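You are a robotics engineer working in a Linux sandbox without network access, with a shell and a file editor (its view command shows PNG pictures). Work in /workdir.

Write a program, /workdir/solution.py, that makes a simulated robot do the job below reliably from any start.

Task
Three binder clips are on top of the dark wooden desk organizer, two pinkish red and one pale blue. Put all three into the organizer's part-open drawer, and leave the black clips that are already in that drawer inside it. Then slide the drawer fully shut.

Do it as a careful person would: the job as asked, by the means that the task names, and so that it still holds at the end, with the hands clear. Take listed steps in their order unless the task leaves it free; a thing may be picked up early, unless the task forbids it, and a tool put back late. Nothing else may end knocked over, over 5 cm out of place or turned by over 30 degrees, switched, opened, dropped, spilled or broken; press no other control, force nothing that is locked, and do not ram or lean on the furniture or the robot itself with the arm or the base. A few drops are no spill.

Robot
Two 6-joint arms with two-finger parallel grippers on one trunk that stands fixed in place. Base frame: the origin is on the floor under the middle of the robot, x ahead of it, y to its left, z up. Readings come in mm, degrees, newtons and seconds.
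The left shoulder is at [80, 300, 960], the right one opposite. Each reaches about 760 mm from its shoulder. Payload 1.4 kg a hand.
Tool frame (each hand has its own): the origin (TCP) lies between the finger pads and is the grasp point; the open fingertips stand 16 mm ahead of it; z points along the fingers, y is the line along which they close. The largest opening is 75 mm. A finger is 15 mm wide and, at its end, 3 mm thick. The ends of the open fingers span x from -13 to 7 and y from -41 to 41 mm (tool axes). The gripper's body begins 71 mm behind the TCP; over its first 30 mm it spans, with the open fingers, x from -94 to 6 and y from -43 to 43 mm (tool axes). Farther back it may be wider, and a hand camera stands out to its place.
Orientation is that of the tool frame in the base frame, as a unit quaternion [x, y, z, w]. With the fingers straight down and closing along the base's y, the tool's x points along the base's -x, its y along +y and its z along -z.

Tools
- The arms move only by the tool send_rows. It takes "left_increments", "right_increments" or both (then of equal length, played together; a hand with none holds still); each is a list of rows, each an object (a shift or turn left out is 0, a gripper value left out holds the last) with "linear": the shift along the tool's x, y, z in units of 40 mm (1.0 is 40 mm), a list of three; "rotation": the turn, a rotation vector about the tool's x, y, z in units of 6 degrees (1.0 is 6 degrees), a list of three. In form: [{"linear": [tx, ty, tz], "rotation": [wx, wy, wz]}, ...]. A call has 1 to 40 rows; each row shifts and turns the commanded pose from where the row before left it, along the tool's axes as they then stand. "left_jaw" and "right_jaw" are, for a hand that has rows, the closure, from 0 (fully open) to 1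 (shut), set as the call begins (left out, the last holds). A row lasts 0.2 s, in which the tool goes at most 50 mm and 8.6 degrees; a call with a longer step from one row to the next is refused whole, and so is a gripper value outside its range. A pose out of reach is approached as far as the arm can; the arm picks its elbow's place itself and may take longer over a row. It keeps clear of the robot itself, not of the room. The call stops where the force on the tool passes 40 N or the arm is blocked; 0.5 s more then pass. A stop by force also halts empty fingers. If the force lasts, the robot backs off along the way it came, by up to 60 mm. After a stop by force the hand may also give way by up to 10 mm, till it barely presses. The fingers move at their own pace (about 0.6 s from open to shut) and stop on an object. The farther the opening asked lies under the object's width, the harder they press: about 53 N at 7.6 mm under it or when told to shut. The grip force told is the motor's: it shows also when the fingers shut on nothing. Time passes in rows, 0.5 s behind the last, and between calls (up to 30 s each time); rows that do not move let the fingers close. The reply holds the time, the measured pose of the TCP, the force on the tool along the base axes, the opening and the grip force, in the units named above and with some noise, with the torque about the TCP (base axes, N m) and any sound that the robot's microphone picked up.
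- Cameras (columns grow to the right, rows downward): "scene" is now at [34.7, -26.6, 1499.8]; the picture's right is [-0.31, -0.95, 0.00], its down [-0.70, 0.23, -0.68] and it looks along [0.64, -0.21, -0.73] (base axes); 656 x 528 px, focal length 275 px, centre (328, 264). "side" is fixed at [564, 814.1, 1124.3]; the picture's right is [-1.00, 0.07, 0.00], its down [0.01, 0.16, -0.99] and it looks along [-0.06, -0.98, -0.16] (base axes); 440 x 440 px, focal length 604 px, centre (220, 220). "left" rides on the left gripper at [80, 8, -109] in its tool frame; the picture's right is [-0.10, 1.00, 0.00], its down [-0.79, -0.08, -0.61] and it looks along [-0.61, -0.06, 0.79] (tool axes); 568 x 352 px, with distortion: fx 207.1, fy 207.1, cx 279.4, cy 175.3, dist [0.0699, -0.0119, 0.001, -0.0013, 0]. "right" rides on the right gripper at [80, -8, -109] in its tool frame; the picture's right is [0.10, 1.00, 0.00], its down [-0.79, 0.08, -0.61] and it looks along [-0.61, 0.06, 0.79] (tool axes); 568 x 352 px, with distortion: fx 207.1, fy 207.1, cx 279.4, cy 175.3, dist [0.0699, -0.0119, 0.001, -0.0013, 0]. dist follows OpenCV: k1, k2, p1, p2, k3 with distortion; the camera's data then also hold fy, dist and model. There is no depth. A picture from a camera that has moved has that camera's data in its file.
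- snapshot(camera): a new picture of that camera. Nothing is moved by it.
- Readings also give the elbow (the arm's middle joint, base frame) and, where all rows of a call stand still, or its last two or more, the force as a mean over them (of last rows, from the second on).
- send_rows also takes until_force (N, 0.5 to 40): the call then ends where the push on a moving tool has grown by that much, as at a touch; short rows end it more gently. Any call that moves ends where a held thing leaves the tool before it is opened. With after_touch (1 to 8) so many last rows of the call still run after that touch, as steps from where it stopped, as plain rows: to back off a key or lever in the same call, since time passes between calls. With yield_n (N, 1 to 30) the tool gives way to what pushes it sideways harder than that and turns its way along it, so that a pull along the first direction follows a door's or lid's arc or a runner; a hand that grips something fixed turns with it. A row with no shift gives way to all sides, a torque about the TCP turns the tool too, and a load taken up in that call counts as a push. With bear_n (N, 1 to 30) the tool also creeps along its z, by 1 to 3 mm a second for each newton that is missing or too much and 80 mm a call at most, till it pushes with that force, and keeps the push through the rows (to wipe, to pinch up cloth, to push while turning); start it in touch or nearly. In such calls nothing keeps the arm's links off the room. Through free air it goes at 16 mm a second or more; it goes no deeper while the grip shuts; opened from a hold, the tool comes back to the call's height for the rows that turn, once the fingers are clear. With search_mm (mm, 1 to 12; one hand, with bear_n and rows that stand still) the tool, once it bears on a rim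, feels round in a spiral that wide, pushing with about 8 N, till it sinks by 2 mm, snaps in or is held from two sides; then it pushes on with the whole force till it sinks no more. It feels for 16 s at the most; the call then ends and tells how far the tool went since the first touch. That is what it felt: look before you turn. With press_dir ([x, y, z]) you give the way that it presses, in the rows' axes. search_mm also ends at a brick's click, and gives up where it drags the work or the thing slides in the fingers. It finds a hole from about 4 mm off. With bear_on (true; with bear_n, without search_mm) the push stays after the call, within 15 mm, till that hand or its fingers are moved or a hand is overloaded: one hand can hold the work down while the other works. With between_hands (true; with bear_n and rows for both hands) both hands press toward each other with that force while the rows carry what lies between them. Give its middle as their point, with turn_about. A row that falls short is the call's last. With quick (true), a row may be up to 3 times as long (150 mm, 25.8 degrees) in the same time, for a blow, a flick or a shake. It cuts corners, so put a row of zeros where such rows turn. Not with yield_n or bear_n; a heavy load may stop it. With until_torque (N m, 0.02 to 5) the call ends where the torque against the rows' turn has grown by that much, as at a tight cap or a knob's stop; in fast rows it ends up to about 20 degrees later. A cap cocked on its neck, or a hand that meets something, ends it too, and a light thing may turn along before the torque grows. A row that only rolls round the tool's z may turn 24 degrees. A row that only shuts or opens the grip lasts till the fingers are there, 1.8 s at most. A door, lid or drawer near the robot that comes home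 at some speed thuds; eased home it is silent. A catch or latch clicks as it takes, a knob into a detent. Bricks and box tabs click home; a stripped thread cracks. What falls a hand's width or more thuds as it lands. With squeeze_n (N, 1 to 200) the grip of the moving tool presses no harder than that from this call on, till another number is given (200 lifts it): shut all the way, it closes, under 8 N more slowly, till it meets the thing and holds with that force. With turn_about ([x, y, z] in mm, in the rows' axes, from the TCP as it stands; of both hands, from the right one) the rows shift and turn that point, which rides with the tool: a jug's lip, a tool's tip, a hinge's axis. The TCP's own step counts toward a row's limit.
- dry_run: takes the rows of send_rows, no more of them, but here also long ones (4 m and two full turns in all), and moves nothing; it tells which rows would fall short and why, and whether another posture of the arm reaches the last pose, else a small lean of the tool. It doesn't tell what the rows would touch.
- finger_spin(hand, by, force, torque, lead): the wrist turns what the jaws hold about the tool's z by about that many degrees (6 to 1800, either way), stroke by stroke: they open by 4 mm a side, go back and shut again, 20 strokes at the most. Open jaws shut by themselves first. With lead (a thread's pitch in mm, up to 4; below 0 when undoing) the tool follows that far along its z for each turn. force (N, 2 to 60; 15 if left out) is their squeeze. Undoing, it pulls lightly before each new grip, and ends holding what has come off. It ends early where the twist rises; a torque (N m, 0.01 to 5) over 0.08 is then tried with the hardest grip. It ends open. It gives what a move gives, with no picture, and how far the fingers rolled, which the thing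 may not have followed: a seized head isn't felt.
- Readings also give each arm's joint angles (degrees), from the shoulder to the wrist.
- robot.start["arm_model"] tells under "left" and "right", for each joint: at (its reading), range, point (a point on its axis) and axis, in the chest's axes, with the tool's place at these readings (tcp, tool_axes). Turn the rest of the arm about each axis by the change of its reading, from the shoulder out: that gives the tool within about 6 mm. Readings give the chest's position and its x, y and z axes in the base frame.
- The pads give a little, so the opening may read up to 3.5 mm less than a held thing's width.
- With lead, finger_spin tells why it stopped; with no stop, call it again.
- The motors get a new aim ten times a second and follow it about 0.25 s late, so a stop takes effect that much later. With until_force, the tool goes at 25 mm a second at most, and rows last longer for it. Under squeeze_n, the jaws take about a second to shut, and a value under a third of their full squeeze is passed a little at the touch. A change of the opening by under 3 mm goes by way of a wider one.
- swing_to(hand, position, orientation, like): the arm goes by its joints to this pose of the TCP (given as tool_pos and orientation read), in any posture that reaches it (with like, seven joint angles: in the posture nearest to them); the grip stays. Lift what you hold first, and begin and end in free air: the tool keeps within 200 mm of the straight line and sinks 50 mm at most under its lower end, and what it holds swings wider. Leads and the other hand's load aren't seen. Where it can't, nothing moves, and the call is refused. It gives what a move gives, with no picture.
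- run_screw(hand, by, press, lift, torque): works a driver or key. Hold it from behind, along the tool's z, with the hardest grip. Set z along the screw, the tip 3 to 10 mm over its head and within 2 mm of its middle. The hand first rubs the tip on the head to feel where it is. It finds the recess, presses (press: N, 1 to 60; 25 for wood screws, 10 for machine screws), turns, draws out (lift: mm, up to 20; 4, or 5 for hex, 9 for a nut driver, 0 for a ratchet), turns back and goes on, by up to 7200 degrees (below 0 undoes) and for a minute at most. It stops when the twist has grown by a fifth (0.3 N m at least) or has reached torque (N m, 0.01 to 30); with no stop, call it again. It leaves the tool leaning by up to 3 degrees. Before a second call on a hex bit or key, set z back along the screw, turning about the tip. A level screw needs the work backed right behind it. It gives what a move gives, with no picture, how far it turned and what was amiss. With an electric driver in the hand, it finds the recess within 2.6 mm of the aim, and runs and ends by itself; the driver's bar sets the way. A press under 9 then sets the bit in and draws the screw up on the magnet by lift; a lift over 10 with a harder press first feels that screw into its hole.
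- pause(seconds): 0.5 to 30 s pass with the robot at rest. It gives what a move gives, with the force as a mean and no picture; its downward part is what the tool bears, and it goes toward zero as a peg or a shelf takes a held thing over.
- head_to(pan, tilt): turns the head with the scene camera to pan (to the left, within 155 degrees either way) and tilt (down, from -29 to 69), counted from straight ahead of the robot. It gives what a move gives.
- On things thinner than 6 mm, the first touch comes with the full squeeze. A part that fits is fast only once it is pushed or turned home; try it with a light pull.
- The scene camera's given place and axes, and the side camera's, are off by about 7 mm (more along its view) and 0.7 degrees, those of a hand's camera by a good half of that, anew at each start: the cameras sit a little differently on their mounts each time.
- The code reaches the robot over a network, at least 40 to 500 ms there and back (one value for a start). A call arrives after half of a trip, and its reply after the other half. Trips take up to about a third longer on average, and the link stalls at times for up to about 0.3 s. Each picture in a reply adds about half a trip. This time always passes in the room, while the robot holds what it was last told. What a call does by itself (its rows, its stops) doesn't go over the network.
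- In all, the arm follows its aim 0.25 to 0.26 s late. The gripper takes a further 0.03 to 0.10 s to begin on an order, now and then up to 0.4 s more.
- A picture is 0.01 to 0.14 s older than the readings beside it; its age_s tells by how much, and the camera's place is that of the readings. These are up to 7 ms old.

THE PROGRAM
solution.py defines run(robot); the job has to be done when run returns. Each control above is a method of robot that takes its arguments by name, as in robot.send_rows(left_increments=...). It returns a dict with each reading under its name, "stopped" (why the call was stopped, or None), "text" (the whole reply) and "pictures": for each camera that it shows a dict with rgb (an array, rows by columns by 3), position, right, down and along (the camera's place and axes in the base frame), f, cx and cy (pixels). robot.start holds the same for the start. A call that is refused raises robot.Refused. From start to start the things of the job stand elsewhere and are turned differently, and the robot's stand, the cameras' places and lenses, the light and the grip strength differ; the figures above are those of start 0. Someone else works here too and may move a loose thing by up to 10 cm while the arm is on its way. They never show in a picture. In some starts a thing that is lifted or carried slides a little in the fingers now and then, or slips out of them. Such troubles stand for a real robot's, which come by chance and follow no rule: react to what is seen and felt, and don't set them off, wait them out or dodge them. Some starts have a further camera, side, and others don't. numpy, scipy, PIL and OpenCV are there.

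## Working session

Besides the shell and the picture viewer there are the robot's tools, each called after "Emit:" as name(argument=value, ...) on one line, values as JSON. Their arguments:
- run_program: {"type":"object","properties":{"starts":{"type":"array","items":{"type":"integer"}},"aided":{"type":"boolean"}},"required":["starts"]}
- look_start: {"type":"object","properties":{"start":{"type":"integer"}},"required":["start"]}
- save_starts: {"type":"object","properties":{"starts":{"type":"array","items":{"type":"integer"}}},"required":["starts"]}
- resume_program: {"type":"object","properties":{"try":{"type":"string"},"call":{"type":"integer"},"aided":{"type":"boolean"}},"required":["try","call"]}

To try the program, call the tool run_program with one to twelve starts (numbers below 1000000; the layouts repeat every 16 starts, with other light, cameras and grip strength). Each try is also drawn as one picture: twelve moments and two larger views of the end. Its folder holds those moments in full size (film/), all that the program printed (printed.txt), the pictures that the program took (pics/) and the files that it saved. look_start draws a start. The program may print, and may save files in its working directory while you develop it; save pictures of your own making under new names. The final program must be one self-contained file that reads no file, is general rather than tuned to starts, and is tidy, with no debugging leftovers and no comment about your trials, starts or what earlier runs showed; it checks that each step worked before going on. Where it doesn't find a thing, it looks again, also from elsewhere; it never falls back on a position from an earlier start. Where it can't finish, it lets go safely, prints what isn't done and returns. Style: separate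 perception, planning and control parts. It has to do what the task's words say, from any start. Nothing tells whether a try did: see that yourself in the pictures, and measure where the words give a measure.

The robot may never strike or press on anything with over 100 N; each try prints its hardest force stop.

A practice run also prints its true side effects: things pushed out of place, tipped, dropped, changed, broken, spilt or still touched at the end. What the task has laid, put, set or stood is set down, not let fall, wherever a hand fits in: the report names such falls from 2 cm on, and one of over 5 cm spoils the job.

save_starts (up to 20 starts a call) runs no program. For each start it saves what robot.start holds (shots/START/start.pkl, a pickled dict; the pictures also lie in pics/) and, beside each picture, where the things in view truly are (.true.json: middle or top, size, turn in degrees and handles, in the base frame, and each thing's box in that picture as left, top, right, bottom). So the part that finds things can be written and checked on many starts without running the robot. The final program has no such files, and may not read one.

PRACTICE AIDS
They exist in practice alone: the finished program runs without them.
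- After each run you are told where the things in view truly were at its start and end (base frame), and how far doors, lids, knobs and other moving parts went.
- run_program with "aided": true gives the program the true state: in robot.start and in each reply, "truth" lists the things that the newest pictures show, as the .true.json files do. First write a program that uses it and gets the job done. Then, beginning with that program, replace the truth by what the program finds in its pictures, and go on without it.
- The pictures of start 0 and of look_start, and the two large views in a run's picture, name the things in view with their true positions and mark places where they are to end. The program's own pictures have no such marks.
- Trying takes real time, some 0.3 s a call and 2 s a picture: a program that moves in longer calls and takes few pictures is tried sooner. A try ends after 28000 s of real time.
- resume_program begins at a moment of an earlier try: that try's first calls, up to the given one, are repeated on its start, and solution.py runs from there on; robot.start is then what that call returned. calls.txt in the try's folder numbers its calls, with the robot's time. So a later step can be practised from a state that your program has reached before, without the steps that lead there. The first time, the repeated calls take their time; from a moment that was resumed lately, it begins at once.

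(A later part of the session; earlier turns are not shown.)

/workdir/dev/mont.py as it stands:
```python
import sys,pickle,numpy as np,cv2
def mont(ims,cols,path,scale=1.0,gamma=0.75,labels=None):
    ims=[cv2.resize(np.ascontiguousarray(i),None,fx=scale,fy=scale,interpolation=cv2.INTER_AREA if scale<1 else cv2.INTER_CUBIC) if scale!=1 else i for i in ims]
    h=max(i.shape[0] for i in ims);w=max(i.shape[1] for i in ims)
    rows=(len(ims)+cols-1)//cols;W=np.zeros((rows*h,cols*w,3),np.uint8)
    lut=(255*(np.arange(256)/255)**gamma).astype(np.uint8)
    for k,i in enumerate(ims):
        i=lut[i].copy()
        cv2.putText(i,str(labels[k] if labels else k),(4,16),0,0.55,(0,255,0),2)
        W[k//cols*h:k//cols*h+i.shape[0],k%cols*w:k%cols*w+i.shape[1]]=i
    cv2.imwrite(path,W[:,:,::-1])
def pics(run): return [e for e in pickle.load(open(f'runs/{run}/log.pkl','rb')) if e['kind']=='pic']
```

```bash
cd /workdir; cat runs/018_start240/trace.txt | cut -c1-330 | grep -v '^   go' | sed -n 1,140p
```

```text
     | gre[ -46 -107    0] y89 d5.2, red[-44 131   0] y-2 d5.3, red[-68  44   0] y59 d6.7, blu[15 81  0] y127 d5.0
scene [672.3 -30.2 841.3] op 82 gre[ -46 -107    0] y89 d5.2, red[-44 131   0] y-2 d5.3, red[-68  44   0] y59 d6.7, blu[15 81  0] y127 d5.0 hat [(array([  17., -313.,    5.]), array([165., -47.,  80.]))]
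V0 right [-220.2 -152.2  155.4] h5 t24 sup 0.77/273 op 80.8 corr [14.7 -2.3  6.5] 
     | red[-72  43   0] y50 d2.6, red[-44 131   0] y-2 d2.8, blu[14 82  0] y133 d3.1, bla[ -72 -241  -74] y24 d3.1, bla[ -96 -181  -74] y-3 d3.2, bla[ -71 -119  -74] y135 d3.4, bla[-96 -60 -74] y96 d3.8
V1 right [-151.1 -170.5   73.4] h59 t15 sup 0.48/176 op 80.7 corr [-1.7 -1.5  1. ] 
     | red[-72  43   0] y50 d2.6, bla[ -94 -181  -74] y172 d2.6, bla[-93 -62 -74] y92 d3.1, bla[ -71 -120  -74] y134 d3.3, bla[ -72 -241  -74] y24 d3.1
V2 left [-181.9  180.5  153. ] h-1 t21 sup 0.53/243 op 80.5 corr [ 4.5  4.7 -7.8] 
     | red[-42 131   0] y0 d2.6, red[-71  42   0] y45 d3.0
SCENE gre[ -46 -107    0] y89 d5.2, red[-42 131   0] y0 d2.6, red[-71  42   0] y45 d3.0, blu[14 82  0] y133 d3.1, bla[ -72 -241  -74] y24 d3.1, bla[ -94 -181  -74] y172 d2.6, bla[ -71 -120  -74] y134 d3.3, bla[-92 -62 -74] y92 d3.1
PLAN right red[-42 131   0] y0 d2.6 (1, 19.0, 32, 10, 0.8) [-52.1 128.8  33.5] h10 t65 4.9 -> [-116.9 -219.7  -29. ] h-3 t45 7.0 23s
  open 50 -> 49.9 [-368.4 -393.3  170.3] h-18 t14
V3 right [-47.9 124.5  76. ] h10 t65 sup 0.81/78 op 80.5 corr [ 2.3 -3.9 -7.5] 
     | red[-39 137   0] y1 d3.2, blu[16 86  0] y143 d3.3
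  open 50 -> 49.9 [-47.9 124.5  76. ] h10 t65
V4 right [-50.6 137.9  60.9] h11 t66 sup 0.81/112 op 80.5 corr [-0.9  0.5 -0.8] 
  close_in shift [-1.4 -1.9  0.4]
  GRIP gap 16.9 [-52.  134.5  35.4] h11 t65
  setting [-117.7 -219.7  -27.1] h-3 t45 clear 9.2 fall 3.0
V5 right [-133.3 -217.8   46.3] h-3 t45 sup 0.67/217 op 80.8 corr [-2.7  0.7 -0.4] load [-0.7  0.1 -1.6]
     | bla[ -72 -120  -74] y131 d3.9, bla[ -72 -241  -74] y24 d3.1
  setting [-116.9 -220.   -28.8] h-3 t45 clear 8.7 fall 3.0
V6 right [-121.9 -219.8    1.7] h-3 t45 sup 0.63/235 op 80.7 corr [-0.3  0.4  0.2] 
  open 29 -> 29.4 [-119.3 -219.9  -30. ] h-3 t45
V7 right [-147.4 -220.    58.1] h-3 t45 sup 0.78/224 op 81.3 corr [-0.3 -2.1 -0.6] 
     | red[-71  42   0] y45 d3.0, blu[16 86  0] y143 d3.3
SCENE gre[ -46 -107    0] y89 d5.2, red[-71  42   0] y45 d3.0, blu[16 86  0] y143 d3.3, bla[ -72 -241  -74] y24 d3.1, bla[ -94 -181  -74] y172 d2.6, bla[ -72 -120  -74] y131 d3.9, bla[-93 -62 -74] y92 d3.1, red[-121 -221  -74] y-4 d3.0
PLAN right red[-71  42   0] y45 d3.0 (1, 19.0, 30, 5, 0.0) [-75.5  37.1  30.2] h45 t45 0.4 -> [-121.5 -135.7  -36.5] h-3 t35 2.3 13s
  open 50 -> 49.3 [-147.5 -219.9   58.7] h-3 t44
V8 right [-74.8  34.2  89.5] h44 t45 sup 0.71/133 op 81.3 corr [ 2.1 -2.2 -1.4] 
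     | red[-70  42   0] y50 d2.0, blu[15 82  0] y132 d2.1
  open 50 -> 49.3 [-74.8  34.2  89.5] h44 t45
V9 right [-76.4  38.2  48. ] h45 t45 sup 0.79/130 op 81.3 corr [ 0.2 -0.1  0.1] 
  close_in shift [ 1.2  0.4 -0.1]
  GRIP gap 17.3 [-74.8  38.1  32.2] h45 t45
  setting [-121.5 -135.7  -34.5] h-3 t35 clear 9.3 fall 3.0
V10 right [-134.6 -132.9   42.4] h-3 t35 sup 0.77/256 op 81.2 corr [-1.4  1.2  0.5] load [-1.7  0.1  0.1]
     | blu[15 82  0] y132 d2.1, bla[ -72 -240  -74] y28 d2.4, bla[ -71 -121  -74] y130 d2.4, bla[-93 -62 -74] y92 d3.1, bla[ -94 -181  -74] y172 d2.6
  setting [-122.6 -135.9  -35.7] h-3 t35 clear 7.6 fall 3.0
V11 right [-127.7 -136.2   -6.7] h-3 t35 sup 0.79/365 op 81.1 corr [-0.2  0.4 -0.1] 
  open 29 -> 29.3 [-124.7 -133.7  -36. ] h-3 t34
V12 right [-124.9 -135.    50.1] h-3 t34 sup 0.82/234 op 81.1 corr [ 0.  -0.6 -0.6] 
     | blu[15 82  0] y132 d2.1
SCENE gre[ -46 -107    0] y89 d5.2, blu[15 82  0] y132 d2.1, bla[ -72 -240  -74] y28 d2.4, bla[ -94 -181  -74] y172 d2.6, bla[ -71 -121  -74] y130 d2.4, bla[-93 -62 -74] y92 d3.1, red[-121 -221  -74] y-4 d3.0, red[-121 -134  -74] y-3 d3.0
PLAN left blu[15 82  0] y132 d2.1 (1, 19.0, 30, 5, 0.0) [ 9.4 86.  29. ] h-38 t55 2.6 -> [-68.   50.2  33.9] h-60 t50 9.0 9s
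  open 50 -> 50.0 [-382.9  445.   170.6] h21 t10
V13 left [ 5.1 92.1 66.8] h-38 t55 sup 0.59/61 op 81.1 corr [ -6.1   6.3 -12. ] 
     | blu[-5 97  0] y127 d2.6
  TROUBLE in stow_clips a clip is not where it was seen
  open 50 -> 50.0 [ 5.1 92.1 66.8] h-38 t55
V14 left [ -0.5  97.  125.3] h-37 t55 sup 0.55/42 op 81.1 corr [ 1.2 -0.  -2.6] 
     | 
  freed
SCENE gre[ -46 -107    0] y89 d5.2, bla[ -72 -240  -74] y28 d2.4, bla[ -94 -181  -74] y172 d2.6, bla[ -71 -121  -74] y130 d2.4, bla[-93 -62 -74] y92 d3.1, red[-121 -221  -74] y-4 d3.0, red[-121 -134  -74] y-3 d3.0, blu[-5 97  0] y127 d2.6
PLAN right blu[-5 97  0] y127 d2.6 (0, 16.0, 34, 10, 0.8) [-14.2  91.8  35.5] h32 t65 3.9 -> [-123.5  -94.4  -29.9] h6 t40 7.9 9s
  open 60 -> 60.2 [-372.1 -390.8  175.5] h-16 t15
V15 right [-14.8  93.   85.4] h31 t65 sup 0.75/80 op 81.1 corr [-0.6  1.7  0.7] 
     | blu[15 88  0] y136 d2.1
  TROUBLE in stow_clips a clip is not where it was seen
  open 60 -> 60.2 [-14.8  93.   85.4] h31 t65
V16 right [-14.3  89.1 129.2] h31 t64 sup 0.94/50 op 81.1 corr [ 0.1 -3.6 -2.8] 
     | 
  freed
SCENE gre[ -46 -107    0] y89 d5.2, bla[ -72 -240  -74] y28 d2.4, bla[ -94 -181  -74] y172 d2.6, bla[ -71 -121  -74] y130 d2.4, bla[-93 -62 -74] y92 d3.1, red[-121 -221  -74] y-4 d3.0, red[-121 -134  -74] y-3 d3.0, blu[15 88  0] y136 d2.1
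PLAN left blu[15 88  0] y136 d2.1 (1, 19.0, 32, 10, 0.8) [ 7.  94.3 34.8] h-39 t57 5.0 -> [-70.3  39.2  38.1] h-60 t60 11.6 12s
  open 50 -> 50.0 [-380.4  447.   180. ] h25 t9
V17 left [ 7.9 93.5 82.5] h-39 t58 sup 0.51/51 op 81.1 corr [-0.7 -0.1 -1.6] 
     | 
  TROUBLE in stow_clips a clip is not where it was seen
  open 50 -> 50.0 [ 7.9 93.5 82.5] h-39 t58
V18 left [  1.2  98.6 144. ] h-39 t58 sup 0.32/31 op 81.1 corr [ 0.7 -0.4  0.9] 
     | 
  freed
V19 left [-194.6  178.7  158.2] h-1 t19 sup 0.52/250 op 80.8 corr [-0.1  0.9  0.6] 
     | 
V20 left [-116.5  135.8  115.3] h-19 t28 sup 0.56/246 op 81.7 corr [ 6.7 -4.6  3.6] 
     | red[-122 -134  -74] y-3 d3.0, red[-122 -221  -74] y-4 d3.0, blu[19 80  0] y128 d2.2
SCENE gre[ -46 -107    0] y89 d5.2, bla[ -73 -240  -74] y28 d2.4, bla[ -95 -181  -74] y172 d2.6, bla[ -72 -121  -74] y130 d2.4, bla[-94 -62 -74] y92 d3.1, red[-122 -221  -74] y-4 d3.0, red[-122 -134  -74] y-3 d3.0, blu[19 80  0] y128 d2.2
PLAN left blu[19 80  0] y128 d2.2 (0, 16.0, 34, 10, 0.8) [ 9.1 77.2 35.5] h13 t65 7.8 -> [-124.8  -51.6  -26.7] h-6 t45 13.4 14s
  open 60 -> 60.2 [-117.1  136.1  115.9] h-20 t28
V21 left [15.9 78.9 92. ] h13 t66 sup 0.39/75 op 81.7 corr [5.7 1.9 4.7] 
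     | blu[102  31  16]LYING y-132 d5.4
  TROUBLE in stow_clips a clip is not where it was seen
  open 60 -> 60.2 [15.9 78.9 92. ] h13 t66
V22 left [  6.5  75.6 154.1] h13 t66 sup 0.00/0 op 81.7 corr [-0.  -0.  -0.1] 
     | 
  freed
SCENE gre[ -46 -107    0] y89 d5.2, bla[ -73 -240  -74] y28 d2.4, bla[ -95 -181  -74] y172 d2.6, bla[ -72 -121  -74] y130 d2.4, bla[-94 -62 -74] y92 d3.1, red[-122 -221  -74] y-4 d3.0, red[-122 -134  -74] y-3 d3.0, blu[102  31  16]LYING y-132 d5.4
  TROUBLE in stow_clips no hand has a way to move the clips that are left
  open 60 -> 60.2 [  6.5  75.6 154.1] h13 t66
V23 left [-32.2  68.  219.2] h13 t66 sup 0.00/0 op 81.7 corr [-0. -0. -0.] 
     | 
  freed
SCENE gre[ -46 -107    0] y89 d5.2, bla[ -73 -240  -74] y28 d2.4, bla[ -95 -181  -74] y172 d2.6, bla[ -72 -121  -74] y130 d2.4, bla[-94 -62 -74] y92 d3.1, red[-122 -221  -74] y-4 d3.0, red[-122 -134  -74] y-3 d3.0, blu[102  31  16]LYING y-132 d5.4
  TROUBLE in stow_clips no hand has a way to move the clips that are left
  open 60 -> 60.2 [-32.2  68.  219.2] h13 t66
V24 left [-60.7  62.6 265.6] h12 t67 sup 0.00/0 op 81.7 corr [-0. -0. -0.] 
     | 
  freed
SCENE gre[ -46 -107    0] y89 d5.2, bla[ -73 -240  -74] y28 d2.4, bla[ -95 -181  -74] y172 d2.6, bla[ -72 -121  -74] y130 d2.4, bla[-94 -62 -74] y92 d3.1, red[-122 -221  -74] y-4 d3.0, red[-122 -134  -74] y-3 d3.0, blu[102  31  16]LYING y-132 d5.4
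  TROUBLE in stow_clips no hand has a way to move the clips that are left
  open 60 -> 60.2 [-60.7  62.6 265.6] h12 t67
V25 left [-61.7  62.3 274. ] h12 t68 sup 0.00/0 op 81.7 corr [-0. -0. -0.] 
     | 
  freed
SCENE gre[ -46 -107    0] y89 d5.2, bla[ -73 -240  -74] y28 d2.4, bla[ -95 -181  -74] y172 d2.6, bla[ -72 -121  -74] y130 d2.4, bla[-94 -62 -74] y92 d3.1, red[-122 -221  -74] y-4 d3.0, red[-122 -134  -74] y-3 d3.0, blu[102  31  16]LYING y-132 d5.4
  TROUBLE in stow_clips no hand has a way to move the clips that are left
  open 60 -> 60.2 [-61.7  62.3 274. ] h12 t68
V26 left [-61.8  62.4 274.2] h12 t68 sup 0.00/0 op 81.7 corr [-0. -0. -0.] 
     | 
  freed
SCENE gre[ -46 -107    0] y89 d5.2, bla[ -73 -240  -74] y28 d2.4, bla[ -95 -181  -74] y172 d2.6, bla[ -72 -121  -74] y130 d2.4, bla[-94 -62 -74] y92 d3.1, red[-122 -221  -74] y-4 d3.0, red[-122 -134  -74] y-3 d3.0, blu[102  31  16]LYING y-132 d5.4
  TROUBLE in stow_clips no hand has a way to move the clips that are left
  open 60 -> 60.2 [-61.8  62.4 274.2] h12 t68
V27 left [-59.5  61.  253.8] h13 t66 sup 0.00/0 op 81.7 corr [-0. -0. -0.] 
     | 
  freed
SCENE gre[ -46 -107    0] y89 d5.2, bla[ -73 -240  -74] y28 d2.4, bla[ -95 -181  -74] y172 d2.6, bla[ -72 -121  -74] y130 d2.4, bla[-94 -62 -74] y92 d3.1, red[-122 -221  -74] y-4 d3.0, red[-122 -134  -74] y-3 d3.0, blu[102  31  16]LYING y-132 d5.4
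  TROUBLE in stow_clips no hand has a way to move the clips that are left
  open 60 -> 60.2 [-59.5  61.  253.8] h13 t66
V28 left [-57.7  59.8 239.1] h13 t65 sup 0.00/0 op 81.7 corr [-0. -0. -0.] 
     | 
  freed
```

```bash
cd /workdir; cat src/e_things.py; cat dev/multi.py
```

```text
# ======================================================================================
# Perception: the loose things
# ======================================================================================

def likeness(rgb, colour, shaded=False):
    """How well each pixel has the colour, from 0 to 1; shaded is for the dim, brown light in the drawer."""
    logs = np.log(rgb + 3)
    warm, cool, bright = logs[..., 0] - logs[..., 1], logs[..., 2] - logs[..., 1], logs.max(-1)
    if colour == "red":
        levels = (3.8, 4.2, 4.6, 5.0, 5.2, 5.5)
        rosy = (0.45, 0.45, 0.45, 0.27, 0.19, 0.0) if shaded else (0.85, 0.68, 0.52, 0.31, 0.2, 0.0)
        deep = (1.3, 1.3, 0.85, 0.4, 0.4, 0.05) if shaded else (0.4, 0.4, 0.4, 0.4, 0.4, 0.05)
        margins = [(warm + cool - np.interp(bright, levels, rosy)) / np.interp(bright, (5.2, 5.5), (0.3, 0.15)),
                   (warm - cool - np.interp(bright, levels, deep)) / 0.2,
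                   (0.15 - cool) / 0.15, (bright - (3.3 if shaded else 3.8)) / 0.3]
    elif colour == "blue" and shaded:
        margins = [(cool + 0.05) / 0.2, (0.8 - warm) / 0.2]
    elif colour == "blue":
        margins = [(cool - warm - np.interp(bright, (4.4, 4.9, 5.3), (0.2, -0.14, -0.23))) / 0.2,
                   (0.75 - cool - warm) / 0.15]
    elif colour == "navy":
        margins = [(cool - warm) / 0.2]
    elif colour == "black":
        around = np.log(cv2.medianBlur(rgb.max(-1).astype(np.uint8), 61) + 3.0)
        margins = [np.maximum((cool - warm + 1.3) / 0.5, (around - bright - 0.38) / 0.25), (4.8 - bright) / 0.4]
    else:
        margins = [(0.36 - warm) / 0.12, (warm - cool + 0.05) / 0.15, (cool + 0.5) / 0.15]
    return np.clip(0.5 + np.min(margins, 0), 0, 1).astype(np.float32)


def facing_axes(eye, spots):
    """Two axes across the line of sight to each spot."""
    sight = unit(spots - eye)
    across = unit(np.cross(sight, UP + [1e-3, 0, 0]))
    return np.stack([across, np.cross(sight, across)], -2)


class Patch:
    """The part of a picture around a spot, resampled as if the camera looked straight at it."""

    HALF = 40
    RING = cv2.getStructuringElement(cv2.MORPH_ELLIPSE, (11, 11))

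    def __init__(self, view, kind, spot, level, solids):
        self.kind, self.spot, self.level, self.eye = kind, spot, level, view.pose.p
        self.scale = max(kind.size[0], 41) / 41
        self.axes = facing_axes(self.eye, spot)
        self.distance = np.linalg.norm(spot - self.eye)
        self.blur = self.distance / view.focal[0] / self.scale
        side = steps(-self.HALF, self.HALF, 1)
        points = spot + self.scale * grid(side, side)[:, ::-1] @ self.axes
        rays, pixels = unit(points - self.eye), view.pixels(points)
        reach = np.minimum(first_hit(solids, self.eye, rays)[1], self.distance)
        hidden = (reach < self.distance - 12 * self.scale) & (self.eye[2] + reach * rays[:, 2] > level + 3)
        shape = (len(side), len(side))
        self.valid = cv2.erode((view.shows(pixels) & ~hidden).reshape(shape).astype(np.float32), np.ones((3, 3)))
        rgb = view.sample(view.rgb, pixels).reshape(*shape, 3)
        shaded = abs(level - FLOOR_Z) < 1
        self.like = likeness(cv2.GaussianBlur(rgb, (0, 0), 0.4 * self.blur), kind.colour, shaded) * self.valid
        self.grey = np.log(rgb.mean(-1) + 25)

    def flat(self, points):
        """Where points lie in the patch."""
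        offsets = points - self.eye
        depth = offsets @ (self.spot - self.eye) / self.distance ** 2
        return offsets @ self.axes.T / depth[..., None] / self.scale + self.HALF

    def pose(self, rest, x):
        """The thing in one of its rests, shifted by x[:2] and turned by x[2]."""
        return Pose((*(self.spot[:2] + x[:2]), self.level), turn(UP * x[2])) @ rest

    def masks(self, pose):
        """The thing's silhouette, and the same with a rim around it."""
        fine = np.zeros(3 * np.array(self.like.shape), np.uint8)
        hull = cv2.convexHull(np.rint((3 * self.flat(pose(self.kind.corners)) + 1) * 8).astype(np.int32))
        cv2.fillConvexPoly(fine, hull, 255, shift=3)
        body = cv2.resize(fine, self.like.shape, interpolation=cv2.INTER_AREA).astype(np.float32) / 255
        return body, cv2.dilate(body, self.RING)

    def overlap(self, pose, weigh=lambda image, mask: (image * mask).sum()):
        """How well the silhouette and the coloured area agree, from 0 to 1."""
        body, rimmed = self.masks(pose)
        inside = weigh(self.like, body)
        return inside / (weigh(0.85 * self.valid + 0.15, body) + weigh(self.like, rimmed) - inside + 1)

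    def wire_evidence(self, pose):
        """How plainly thin lines show where the thing has its wires, from 0 to 1."""
        ends = self.flat(pose(self.kind.wires.reshape(-1, 3))).reshape(-1, 2, 2)
        across = unit(ends[:, 1] - ends[:, 0])[:, ::-1] * [1, -1]
        points = np.linspace(ends[:, 0], ends[:, 1], 7, axis=1)[:, 1:-1]

        def at(image, aside):
            spots = points + aside * across[:, None]
            return map_coordinates(image, [spots[..., 1], spots[..., 0]], order=1, mode="nearest")

        width = max(1.8, 1.6 * self.blur)
        lines = []
        for aside in steps(-2, 2, 0.5):
            sides = np.array([at(self.grey, aside) - at(self.grey, aside + side) for side in (-width, width)])
            lines.append(np.maximum(sides.min(0), -sides.max(0)).clip(0, 0.25))
        free = at(self.valid * (1 - cv2.dilate(self.masks(pose)[0], np.ones((5, 5)))), 0)
        return float((np.array(lines) * free).sum(-1).max(0).sum() / 0.25 / (free.sum() + 6))

    def rough_fits(self, rest, turns):
        """For the thing in this rest, the turns and shifts at which it best covers the coloured area."""
        def at_every_shift(image, mask):
            return cv2.filter2D(image, -1, mask, borderType=cv2.BORDER_CONSTANT)

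        fits = []
        for angle in turns:
            overlaps = self.overlap(self.pose(rest, np.array([0, 0, angle])), at_every_shift)
            near = overlaps[self.HALF - 18:self.HALF + 19, self.HALF - 18:self.HALF + 19]
            shift = np.array(np.unravel_index(near.argmax(), near.shape))[::-1] - 18
            slopes = self.flat(self.spot + np.eye(3)[:2]) - self.HALF
            fits.append((near.max(), np.r_[np.linalg.solve(slopes.T, shift), angle]))
        scores = np.array([score for score, _ in fits])
        peaks = np.flatnonzero((scores >= np.roll(scores, 1)) & (scores >= np.roll(scores, -1)))
        return [(scores[k], rest, fits[k][1]) for k in peaks]

    def fit(self):
        """The thing's likeliest pose, how well it agrees with the picture, and how much of it shows."""
        rough = [fit for k, rest in enumerate(self.kind.rests)
                 for fit in self.rough_fits(rest, steps(0, 345, 15) if k else steps(0, 165, 15))]
        best = max(score for score, _, _ in rough)
        results = []
        for score, rest, x in rough:
            if score >= min(best, max((0.75 if rest is self.kind.rests[0] else 0.88) * best, 0.4)):
                simplex = x + np.vstack([np.zeros(3), np.diag([1.5 * self.scale, 1.5 * self.scale, 8])])
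                found = minimize(lambda x: -self.overlap(self.pose(rest, x)), x, method="Nelder-Mead",
                                 options={"initial_simplex": simplex, "xatol": 0.4, "fatol": 2e-3})
                pose = self.pose(rest, found.x)
                merit = -found.fun + 0.25 * self.wire_evidence(pose) + 0.08 * (rest is self.kind.rests[0])
                results.append((merit, pose, -found.fun))
        _, pose, overlap = max(results, key=lambda result: result[0])
        body = self.masks(pose)[0]
        return pose, overlap, (body * self.valid).sum() / (body.sum() + 1)


def unhidden(view, spots, solids, margin):
    """Which of the spots the picture shows."""
    offsets = spots - view.pose.p
    free = first_hit(solids, view.pose.p, unit(offsets))[1] > np.linalg.norm(offsets, axis=1) - margin
    return free & (offsets @ view.pose.R[:, 2] > 30) & view.shows(view.pixels(spots), 4)


def find_things(view, kind, ground, solids):
    """The things of a kind that rest on the ground (points on level surfaces) among the solids."""
    length, rise = kind.size[0], 0.3 * kind.size[2]
    spots = ground + rise * UP
    spots = spots[unhidden(view, spots, solids, 3) & (unit(view.pose.p - spots)[:, 2] > 0.1)]
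    likes = np.dstack([view.likeness(kind.colour, shaded) for shaded in (False, True)])
    shaded = (np.abs(spots[:, 2] - rise - FLOOR_Z) < 1).astype(int)
    circle = np.c_[np.cos(np.arange(12) * np.pi / 6), np.sin(np.arange(12) * np.pi / 6)]
    around = circle @ facing_axes(view.pose.p, spots)
    near, wide, far = (view.nearest(likes, view.pixels(spots[:, None] + share * length * around))
                       .mean(1)[np.arange(len(spots)), shaded] for share in (0.1, 0.3, 0.7))
    response = near + 0.3 * wide - 1.3 * far
    things = []
    for _ in range(kind.count + 3):
        if not len(spots) or response.max() < 0.4:
            break
        spot = spots[response.argmax()]
        response[np.linalg.norm(spots - spot, axis=1) < 0.6 * length] = 0
        pose, overlap, shown = Patch(view, kind, spot, spot[2] - rise, solids).fit()
        distance = np.linalg.norm(spot - view.pose.p)
        steepness = np.clip(2 * (view.pose.p[2] - spot[2]) / distance, 0.1, 1)
        thing = Thing(kind, pose, (0.8 + distance / 300) / ((overlap * shown) ** 2 * steepness + 1e-3))
        level = ground[np.abs(ground[:, 2] + rise - spot[2]) < 1]
        grounded = np.linalg.norm((level - thing.middle)[:, :2], axis=1).min() < 4
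        if grounded and overlap > 0.6 and thing.doubt < (7 if kind is CASE else 11):
            things.append(thing)
    things.sort(key=lambda thing: thing.doubt)
    sights = [unit(thing.middle - view.pose.p) for thing in things]
    return [thing for k, thing in enumerate(things)
            if all(np.linalg.norm(np.cross(other.middle - view.pose.p, sights[k])) > 12 for other in things[:k])]


def fit_clip(view, clip, spread):
    """A nearby clip as the edges of its silhouette place it, whose size tells the distance; None if
    they don't show. The spread is how far the clip may be off in shift and turn."""
    camera, body = view.pose.inverse(), [Solid(clip.kind.corners, "grey", part="loose")]

    def place(x):
        return {"loose": camera @ clip.pose.nudged(x)}

    marks = outline_marks(view, body, place(np.zeros(6)), 2.5)
    if not len(marks):
        return None
    axes = [unit(clip.middle - view.pose.p), *facing_axes(view.pose.p, clip.middle)]
    shifts = grid(steps(-12, 12, 3), steps(-12, 12, 1), steps(-14, 14, 1)) @ axes
    pixels = view.project(place(np.zeros(6))["loose"](marks.points) + (shifts @ view.pose.R)[:, None])
    inside, outside = pixels - 1.5 * marks.normals, pixels + 1.5 * marks.normals
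    edges = np.tanh(np.linalg.norm(view.nearest(view.tint, outside) - view.nearest(view.tint, inside), axis=-1) / 25)
    like = np.maximum(view.likeness(clip.kind.colour), view.likeness(clip.kind.colour, shaded=True))
    scores = (edges * view.nearest(like, inside - marks.normals)).mean(1)
    x = np.r_[shifts[(scores - 0.01 * ((shifts / spread[:3]) ** 2).sum(1)).argmax()], 0, 0, 0]
    fit = fit_outline(view, body, place, np.zeros(6), np.diag(np.square(spread)), x, reaches=(3, 2, 1.5), spacing=1.5)
    return replace(clip, pose=clip.pose.nudged(fit.x)) if min(fit.support(), 1.5 * scores.max()) > 0.5 else None


def find_hat(view, ground):
    """A block around the knitted hat, which is blue too, as far as it lies on the ground."""
    width = int(42 * view.focal[0] / np.linalg.norm(view.pose.p)) | 1
    blue = (likeness(cv2.GaussianBlur(view.rgb, (0, 0), 1.0), "navy") > 0.5).astype(np.uint8)
    broad = cv2.morphologyEx(blue, cv2.MORPH_OPEN, cv2.getStructuringElement(cv2.MORPH_ELLIPSE, (width, width)))
    under = ground[view.nearest(broad, view.pixels(ground + 8 * UP)) > 0]
    if not len(under):
        return []
    x, y = under[:, 0], under[:, 1]
    front, back, margin = x.min() - 11, 165, 13
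    outline = []
    for side in (-1, 1):
        end, chamfer = (side * y).max() + 9, (side * y - x).max() + margin
        outline += [(front, side * (front + chamfer)), (end - chamfer, side * end), (back, side * end)]
    return [Solid([(*corner, z) for corner in outline for z in (5, 80)], "grey", 5)]


class Scene:
    """What is known of the organizer and of the things on it and in it."""

    def __init__(self, organizer, opening):
        self.organizer, self.opening, self.opening_doubt = organizer, opening, 5.0
        self.hat, self.things = [], []
        self.untouched = True

    def of(self, *kinds):
        return [thing for thing in self.things if thing.kind in kinds]

    def furniture(self, opening=None):
        drawer = slid(self.opening if opening is None else opening)
        return [solid if solid.part == "body" else solid.placed(drawer) for solid in ORGANIZER] + self.hat

    def screens(self):
        """The large things that hide parts of the organizer."""
        return [case.solid() for case in self.believed(CASE)]

    def obstacles(self, but=None):
        things = [thing for kind in EVERYTHING for thing in self.believed(kind) if thing is not but]
        return self.furniture() + OUT_OF_BOUNDS + [thing.solid() for thing in things]

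    def top(self):
        points = grid(steps(-92, 92, 4), steps(-304, 304, 4), [0])
        for hat in self.hat:
            points = points[hat.gap(points + 10 * UP) > 0]
        return points

    def floor(self):
        """The drawer's floor, as far as light gets in."""
        return grid(steps(DRAWER_X[0] + 3 - self.opening, -60, 4), DRAWER_Y + steps(-124, 124, 4), [FLOOR_Z])

    def ground(self, kind):
        """Points of the surfaces on which a thing of the kind can have come to rest."""
        if kind is BLACK:
            return self.floor()
        if kind is CASE or self.untouched:
            return self.top()
        desk = grid(steps(-162, 90, 4), steps(-10, 420, 4), [DESK_Z])
        lids = [case.pose(grid(steps(-72, 72, 4), steps(-20, 20, 4), [CASE.size[2]])) for case in self.of(CASE)]
        return np.vstack([self.top(), self.floor(), desk[(desk[:, 0] < -90) | (desk[:, 1] > 312)], *lids])

    def drawer_spots(self):
        """Places on the drawer's floor that the top doesn't cover."""
        front = DRAWER_X[0] - self.opening + 18
        return grid(steps(front, max(-TOP_X - 5, front), 4), DRAWER_Y + steps(-105, 105, 7), [FLOOR_Z])

    def top_spots(self):
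        return grid(steps(-60, 20, 20), steps(0, 240, 20), [0])

    def sheltered(self, places):
        """Which of the places lie well above the top or the open drawer."""
        x, y = places[:, 0], places[:, 1]
        over_drawer = (x > DRAWER_X[0] - self.opening) & (x < 0) & (np.abs(y - DRAWER_Y) < DRAWER_HALF - 10)
        return over_drawer | (np.abs(x) < TOP_X - 15) & (np.abs(y) < TOP_Y - 20)

    def in_drawer(self, thing):
        x, y, z = thing.middle
        return x + self.opening > DRAWER_X[0] - 5 and abs(y - DRAWER_Y) < DRAWER_HALF + 3 and z < WALL_Z

    def slide_drawer(self, opening, doubt):
        for thing in filter(self.in_drawer, self.things):
            thing.pose = slid(opening - self.opening) @ thing.pose
        self.opening, self.opening_doubt = opening, max(doubt, 0.7)

    def forget(self, thing):
        self.things = [other for other in self.things if other is not thing]

    def believed(self, kind):
        """The best attested things of the kind, no more than there are."""
        return sorted(self.of(kind), key=lambda thing: thing.doubt + 4 * (not thing.expected))[:kind.count]

    def all_found(self):
        return all(len(self.believed(kind)) == kind.count for kind in COLOURED)

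    def outside(self):
        return [clip for kind in COLOURED for clip in self.believed(kind) if not self.in_drawer(clip)]

    def sightings(self, view, kind):
        """What the picture shows of the kind, without look-alikes that are known to be something else."""
        solids = self.furniture() + [case.solid() for case in self.of(CASE) if kind is not CASE]
        ground = self.ground(kind)
        if kind is BLUE:
            for hat in self.hat:
                ground = ground[np.isinf(hat.hit(view.pose.p, unit(ground + 10 * UP - view.pose.p)))]
        others = [thing for thing in self.things if thing.kind not in (kind, CASE) and self.in_drawer(thing)]
        return [found for found in find_things(view, kind, ground, solids)
                if all(np.linalg.norm(found.middle - other.middle) > 14 for other in others)]

    def update(self, view, kinds):
        """Takes in what the picture shows of the kinds: new, moved and missing things. Gives those seen."""
        seen = []
        for kind in kinds:
            unmatched = self.of(kind)
            if kind is CASE and unmatched and self.presence(view, unmatched[0]) > 0.7:
                continue
            for found in self.sightings(view, kind)[:1 if kind is CASE else None]:
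                misses = [np.linalg.norm(thing.middle - found.middle) for thing in unmatched]
                if min(misses, default=np.inf) < 0.55 * kind.size[0] + found.doubt:
                    seen.append(unmatched.pop(int(np.argmin(misses))))
                    if found.doubt < max(1.25 * seen[-1].doubt, 0.4 * min(misses)):
                        seen[-1].pose, seen[-1].doubt = found.pose, found.doubt
                else:
                    seen.append(replace(found, expected=abs(found.level) < 1))
                    self.things.append(seen[-1])
            for thing in unmatched:
                if self.presence(view, thing) < 0.3:
                    self.forget(thing)
        return seen

    def presence(self, view, thing, hidden=1.0):
        """How much of the thing's place has its colour; hidden stands in if the place isn't in full view."""
        inner = thing.pose(0.6 * thing.kind.corners + 0.4 * thing.kind.corners.mean(0))
        others = self.furniture() + [other.solid() for other in self.things if other is not thing]
        shown = unhidden(view, inner, others, 3)
        if shown.mean() < 0.8:
            return hidden
        like = view.likeness(thing.kind.colour, self.in_drawer(thing))
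        if thing.kind in COLOURED and self.in_drawer(thing):
            like = cv2.dilate(np.maximum(like, view.likeness("black")), np.ones((5, 5)))
        return view.nearest(like, view.pixels(inner[shown])).mean()
import sys; sys.path.insert(0,'/workdir/dev')
from lib import *
# multi.py run:k run:k ... [things] [marks] [like=colour]
a=[x.split(':') for x in sys.argv[1:] if ':' in x];ims=[];like=[x[5:] for x in sys.argv if x.startswith('like=')]
for r,k in a:
    run=[f for f in allruns(['']) if f.endswith('start'+r)][-1];v=views(run)[int(k)]
    ims.append(drawv(v,1.0,marks='marks' in sys.argv,things='things' in sys.argv)[::-1,::-1])
    if like: ims.append(np.dstack([v.likeness(like[0])*255]*3).astype(np.uint8)[::-1,::-1])
mont(ims,3 if len(ims) in (3,5,6,9) else 2,'/workdir/v/a.png',labels=[':'.join(x) for x in a for _ in range(1+len(like))])
```

```bash
cd /workdir; python3 dev/multi.py 240:8 240:13 240:14 240:15 240:17 240:21 things marks; cat dev/lib.py
```

```text
import sys,glob,pickle,json,time; sys.path.insert(0,'/workdir/dev')
exec(''.join(open(f).read() for f in sorted(glob.glob('/workdir/src/*.py'))))
from mont import mont,pics
from kin import things
np.set_printoptions(precision=2,suppress=True,linewidth=170)
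def start(s): return pickle.load(open(f'/workdir/shots/{s}/start.pkl','rb'))
def true_org(s):
    t=[t for t in things(s%16) if 'top' in t][0]['top'];return Pose(np.array([655,-23,840.])+np.array(t)-[568,-171,766],turn([0,0,-1.6]))
def draw(view,fit=None,sc=1.5,pts=None):
    im=cv2.resize(view.rgb.astype(np.uint8),None,fx=sc,fy=sc,interpolation=cv2.INTER_CUBIC)
    if fit is not None:
        for a,o in zip(fit.marks.pixels,fit.matched): cv2.circle(im,tuple(((a+.5)*sc*4-2).astype(int)),4,(0,255,0) if o else (255,0,255),-1,cv2.LINE_AA,2)
    for a in ([] if pts is None else pts): cv2.circle(im,tuple(((a+.5)*sc*4-2).astype(int)),4,(0,255,255),-1,cv2.LINE_AA,2)
    return im
def spy(run): return pickle.load(open(f'/workdir/runs/{run}/spy.pkl','rb'))
def views(run):
    out=[]
    for name,kw,r in spy(run):
        if name=='view':
            v=View(r['pictures'][kw['side']]);v.pose=Pose(*kw['pose']);v.info=kw;v.truth=r.get('truth')
            if 'inc' in kw: v.inc=Pose(*kw['inc']);v.cover([x.placed(v.inc) for x in hand_solids(kw['gap'])],3)
            out.append(v)
    return out
def prism(l,mat='red'): return Solid([(x,y,z) for x in (-l/2,l/2) for y,z in ((-10.75,0),(10.75,0),(-.6,18.3),(.6,18.3))],mat,part='clip')
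def true_clips(s):
    O=true_org(s).inverse();out=[]
    for t in things(s%16):
        if t['name']=='binder clip' and t['centre'][2]>830: out.append(('red' if t['size'][0]>36 else 'blue',Pose(O(t['centre'])*[1,1,0],turn([0,0,t['yaw']+1.6]))))
    for x,y,a in ((-90,-180.6,-8),(-90,-60.5,-88),(-70,-120,-48),(-69,-240,32)): out.append(('black',Pose((x,y,-74),turn([0,0,a]))))
    return out
SUR=(100,101,102,103,106,107,110,113)
KIND=dict(red=RED,blue=BLUE,black=BLACK,grey=CASE)
def vscene(v):
    i=v.info;sc=Scene(Pose(*i['org']),i['op']);sc.things=[Thing(KIND[c],Pose(p,R),d) for c,p,R,d in i['things']];return sc
def drawv(v,sc=1.5,marks=True,things=True):
    im=cv2.resize(v.rgb.astype(np.uint8),None,fx=sc,fy=sc,interpolation=cv2.INTER_CUBIC);P=lambda a:tuple(((a+.5)*sc*4-2).astype(int))
    if marks:
        for a,o in zip(*v.info['marks']): cv2.circle(im,P(a),4,(0,255,0) if o else (255,0,255),-1,cv2.LINE_AA,2)
    T=vscene(v).things if things else []
    if v.info['load'] and things: c,p,R=v.info['load'];T.append(Thing(KIND[c],Pose(*v.info['tool'])@Pose(p,R)))
    for t in T:
        if v.pose.inverse()(t.middle)[2]<30: continue
        so=Solid(t.kind.corners,'x');segs=list(so.corners[so.edges[:,:2]])+list(t.kind.wires)
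        if t.kind is CASE: b=Solid.box((-82,82),(-31,31),(0,40),'x');segs=list(b.corners[b.edges[:,:2]])
        for s in segs:
            a,b=v.pixels(t.pose(s));cv2.line(im,P(a),P(b),dict(red=(255,255,0),blue=(0,255,255),black=(255,255,255),grey=(255,128,0))[t.kind.colour],1,cv2.LINE_AA,2)
    return im
def run_org(run):
    return true_org(int(run.split('start')[1]))
def tclips(v,O):
    """true clips: centre (O frame), length, yaw, tilt"""
    return [(O.inverse()(t['centre']),t['size'][0],t['yaw']+1.6,t['tilt']) for t in v.truth if t['name']=='binder clip']
def allruns(pat): return sorted(f.split('/')[-2] for p in pat for f in glob.glob(f'/workdir/runs/{p}*/spy.pkl'))
HAT=Solid([(*c,z) for c in [[25,-266],[72,-313],[165,-313],[25,-106],[84,-47],[165,-47]] for z in (5,80)],'grey',5)
```

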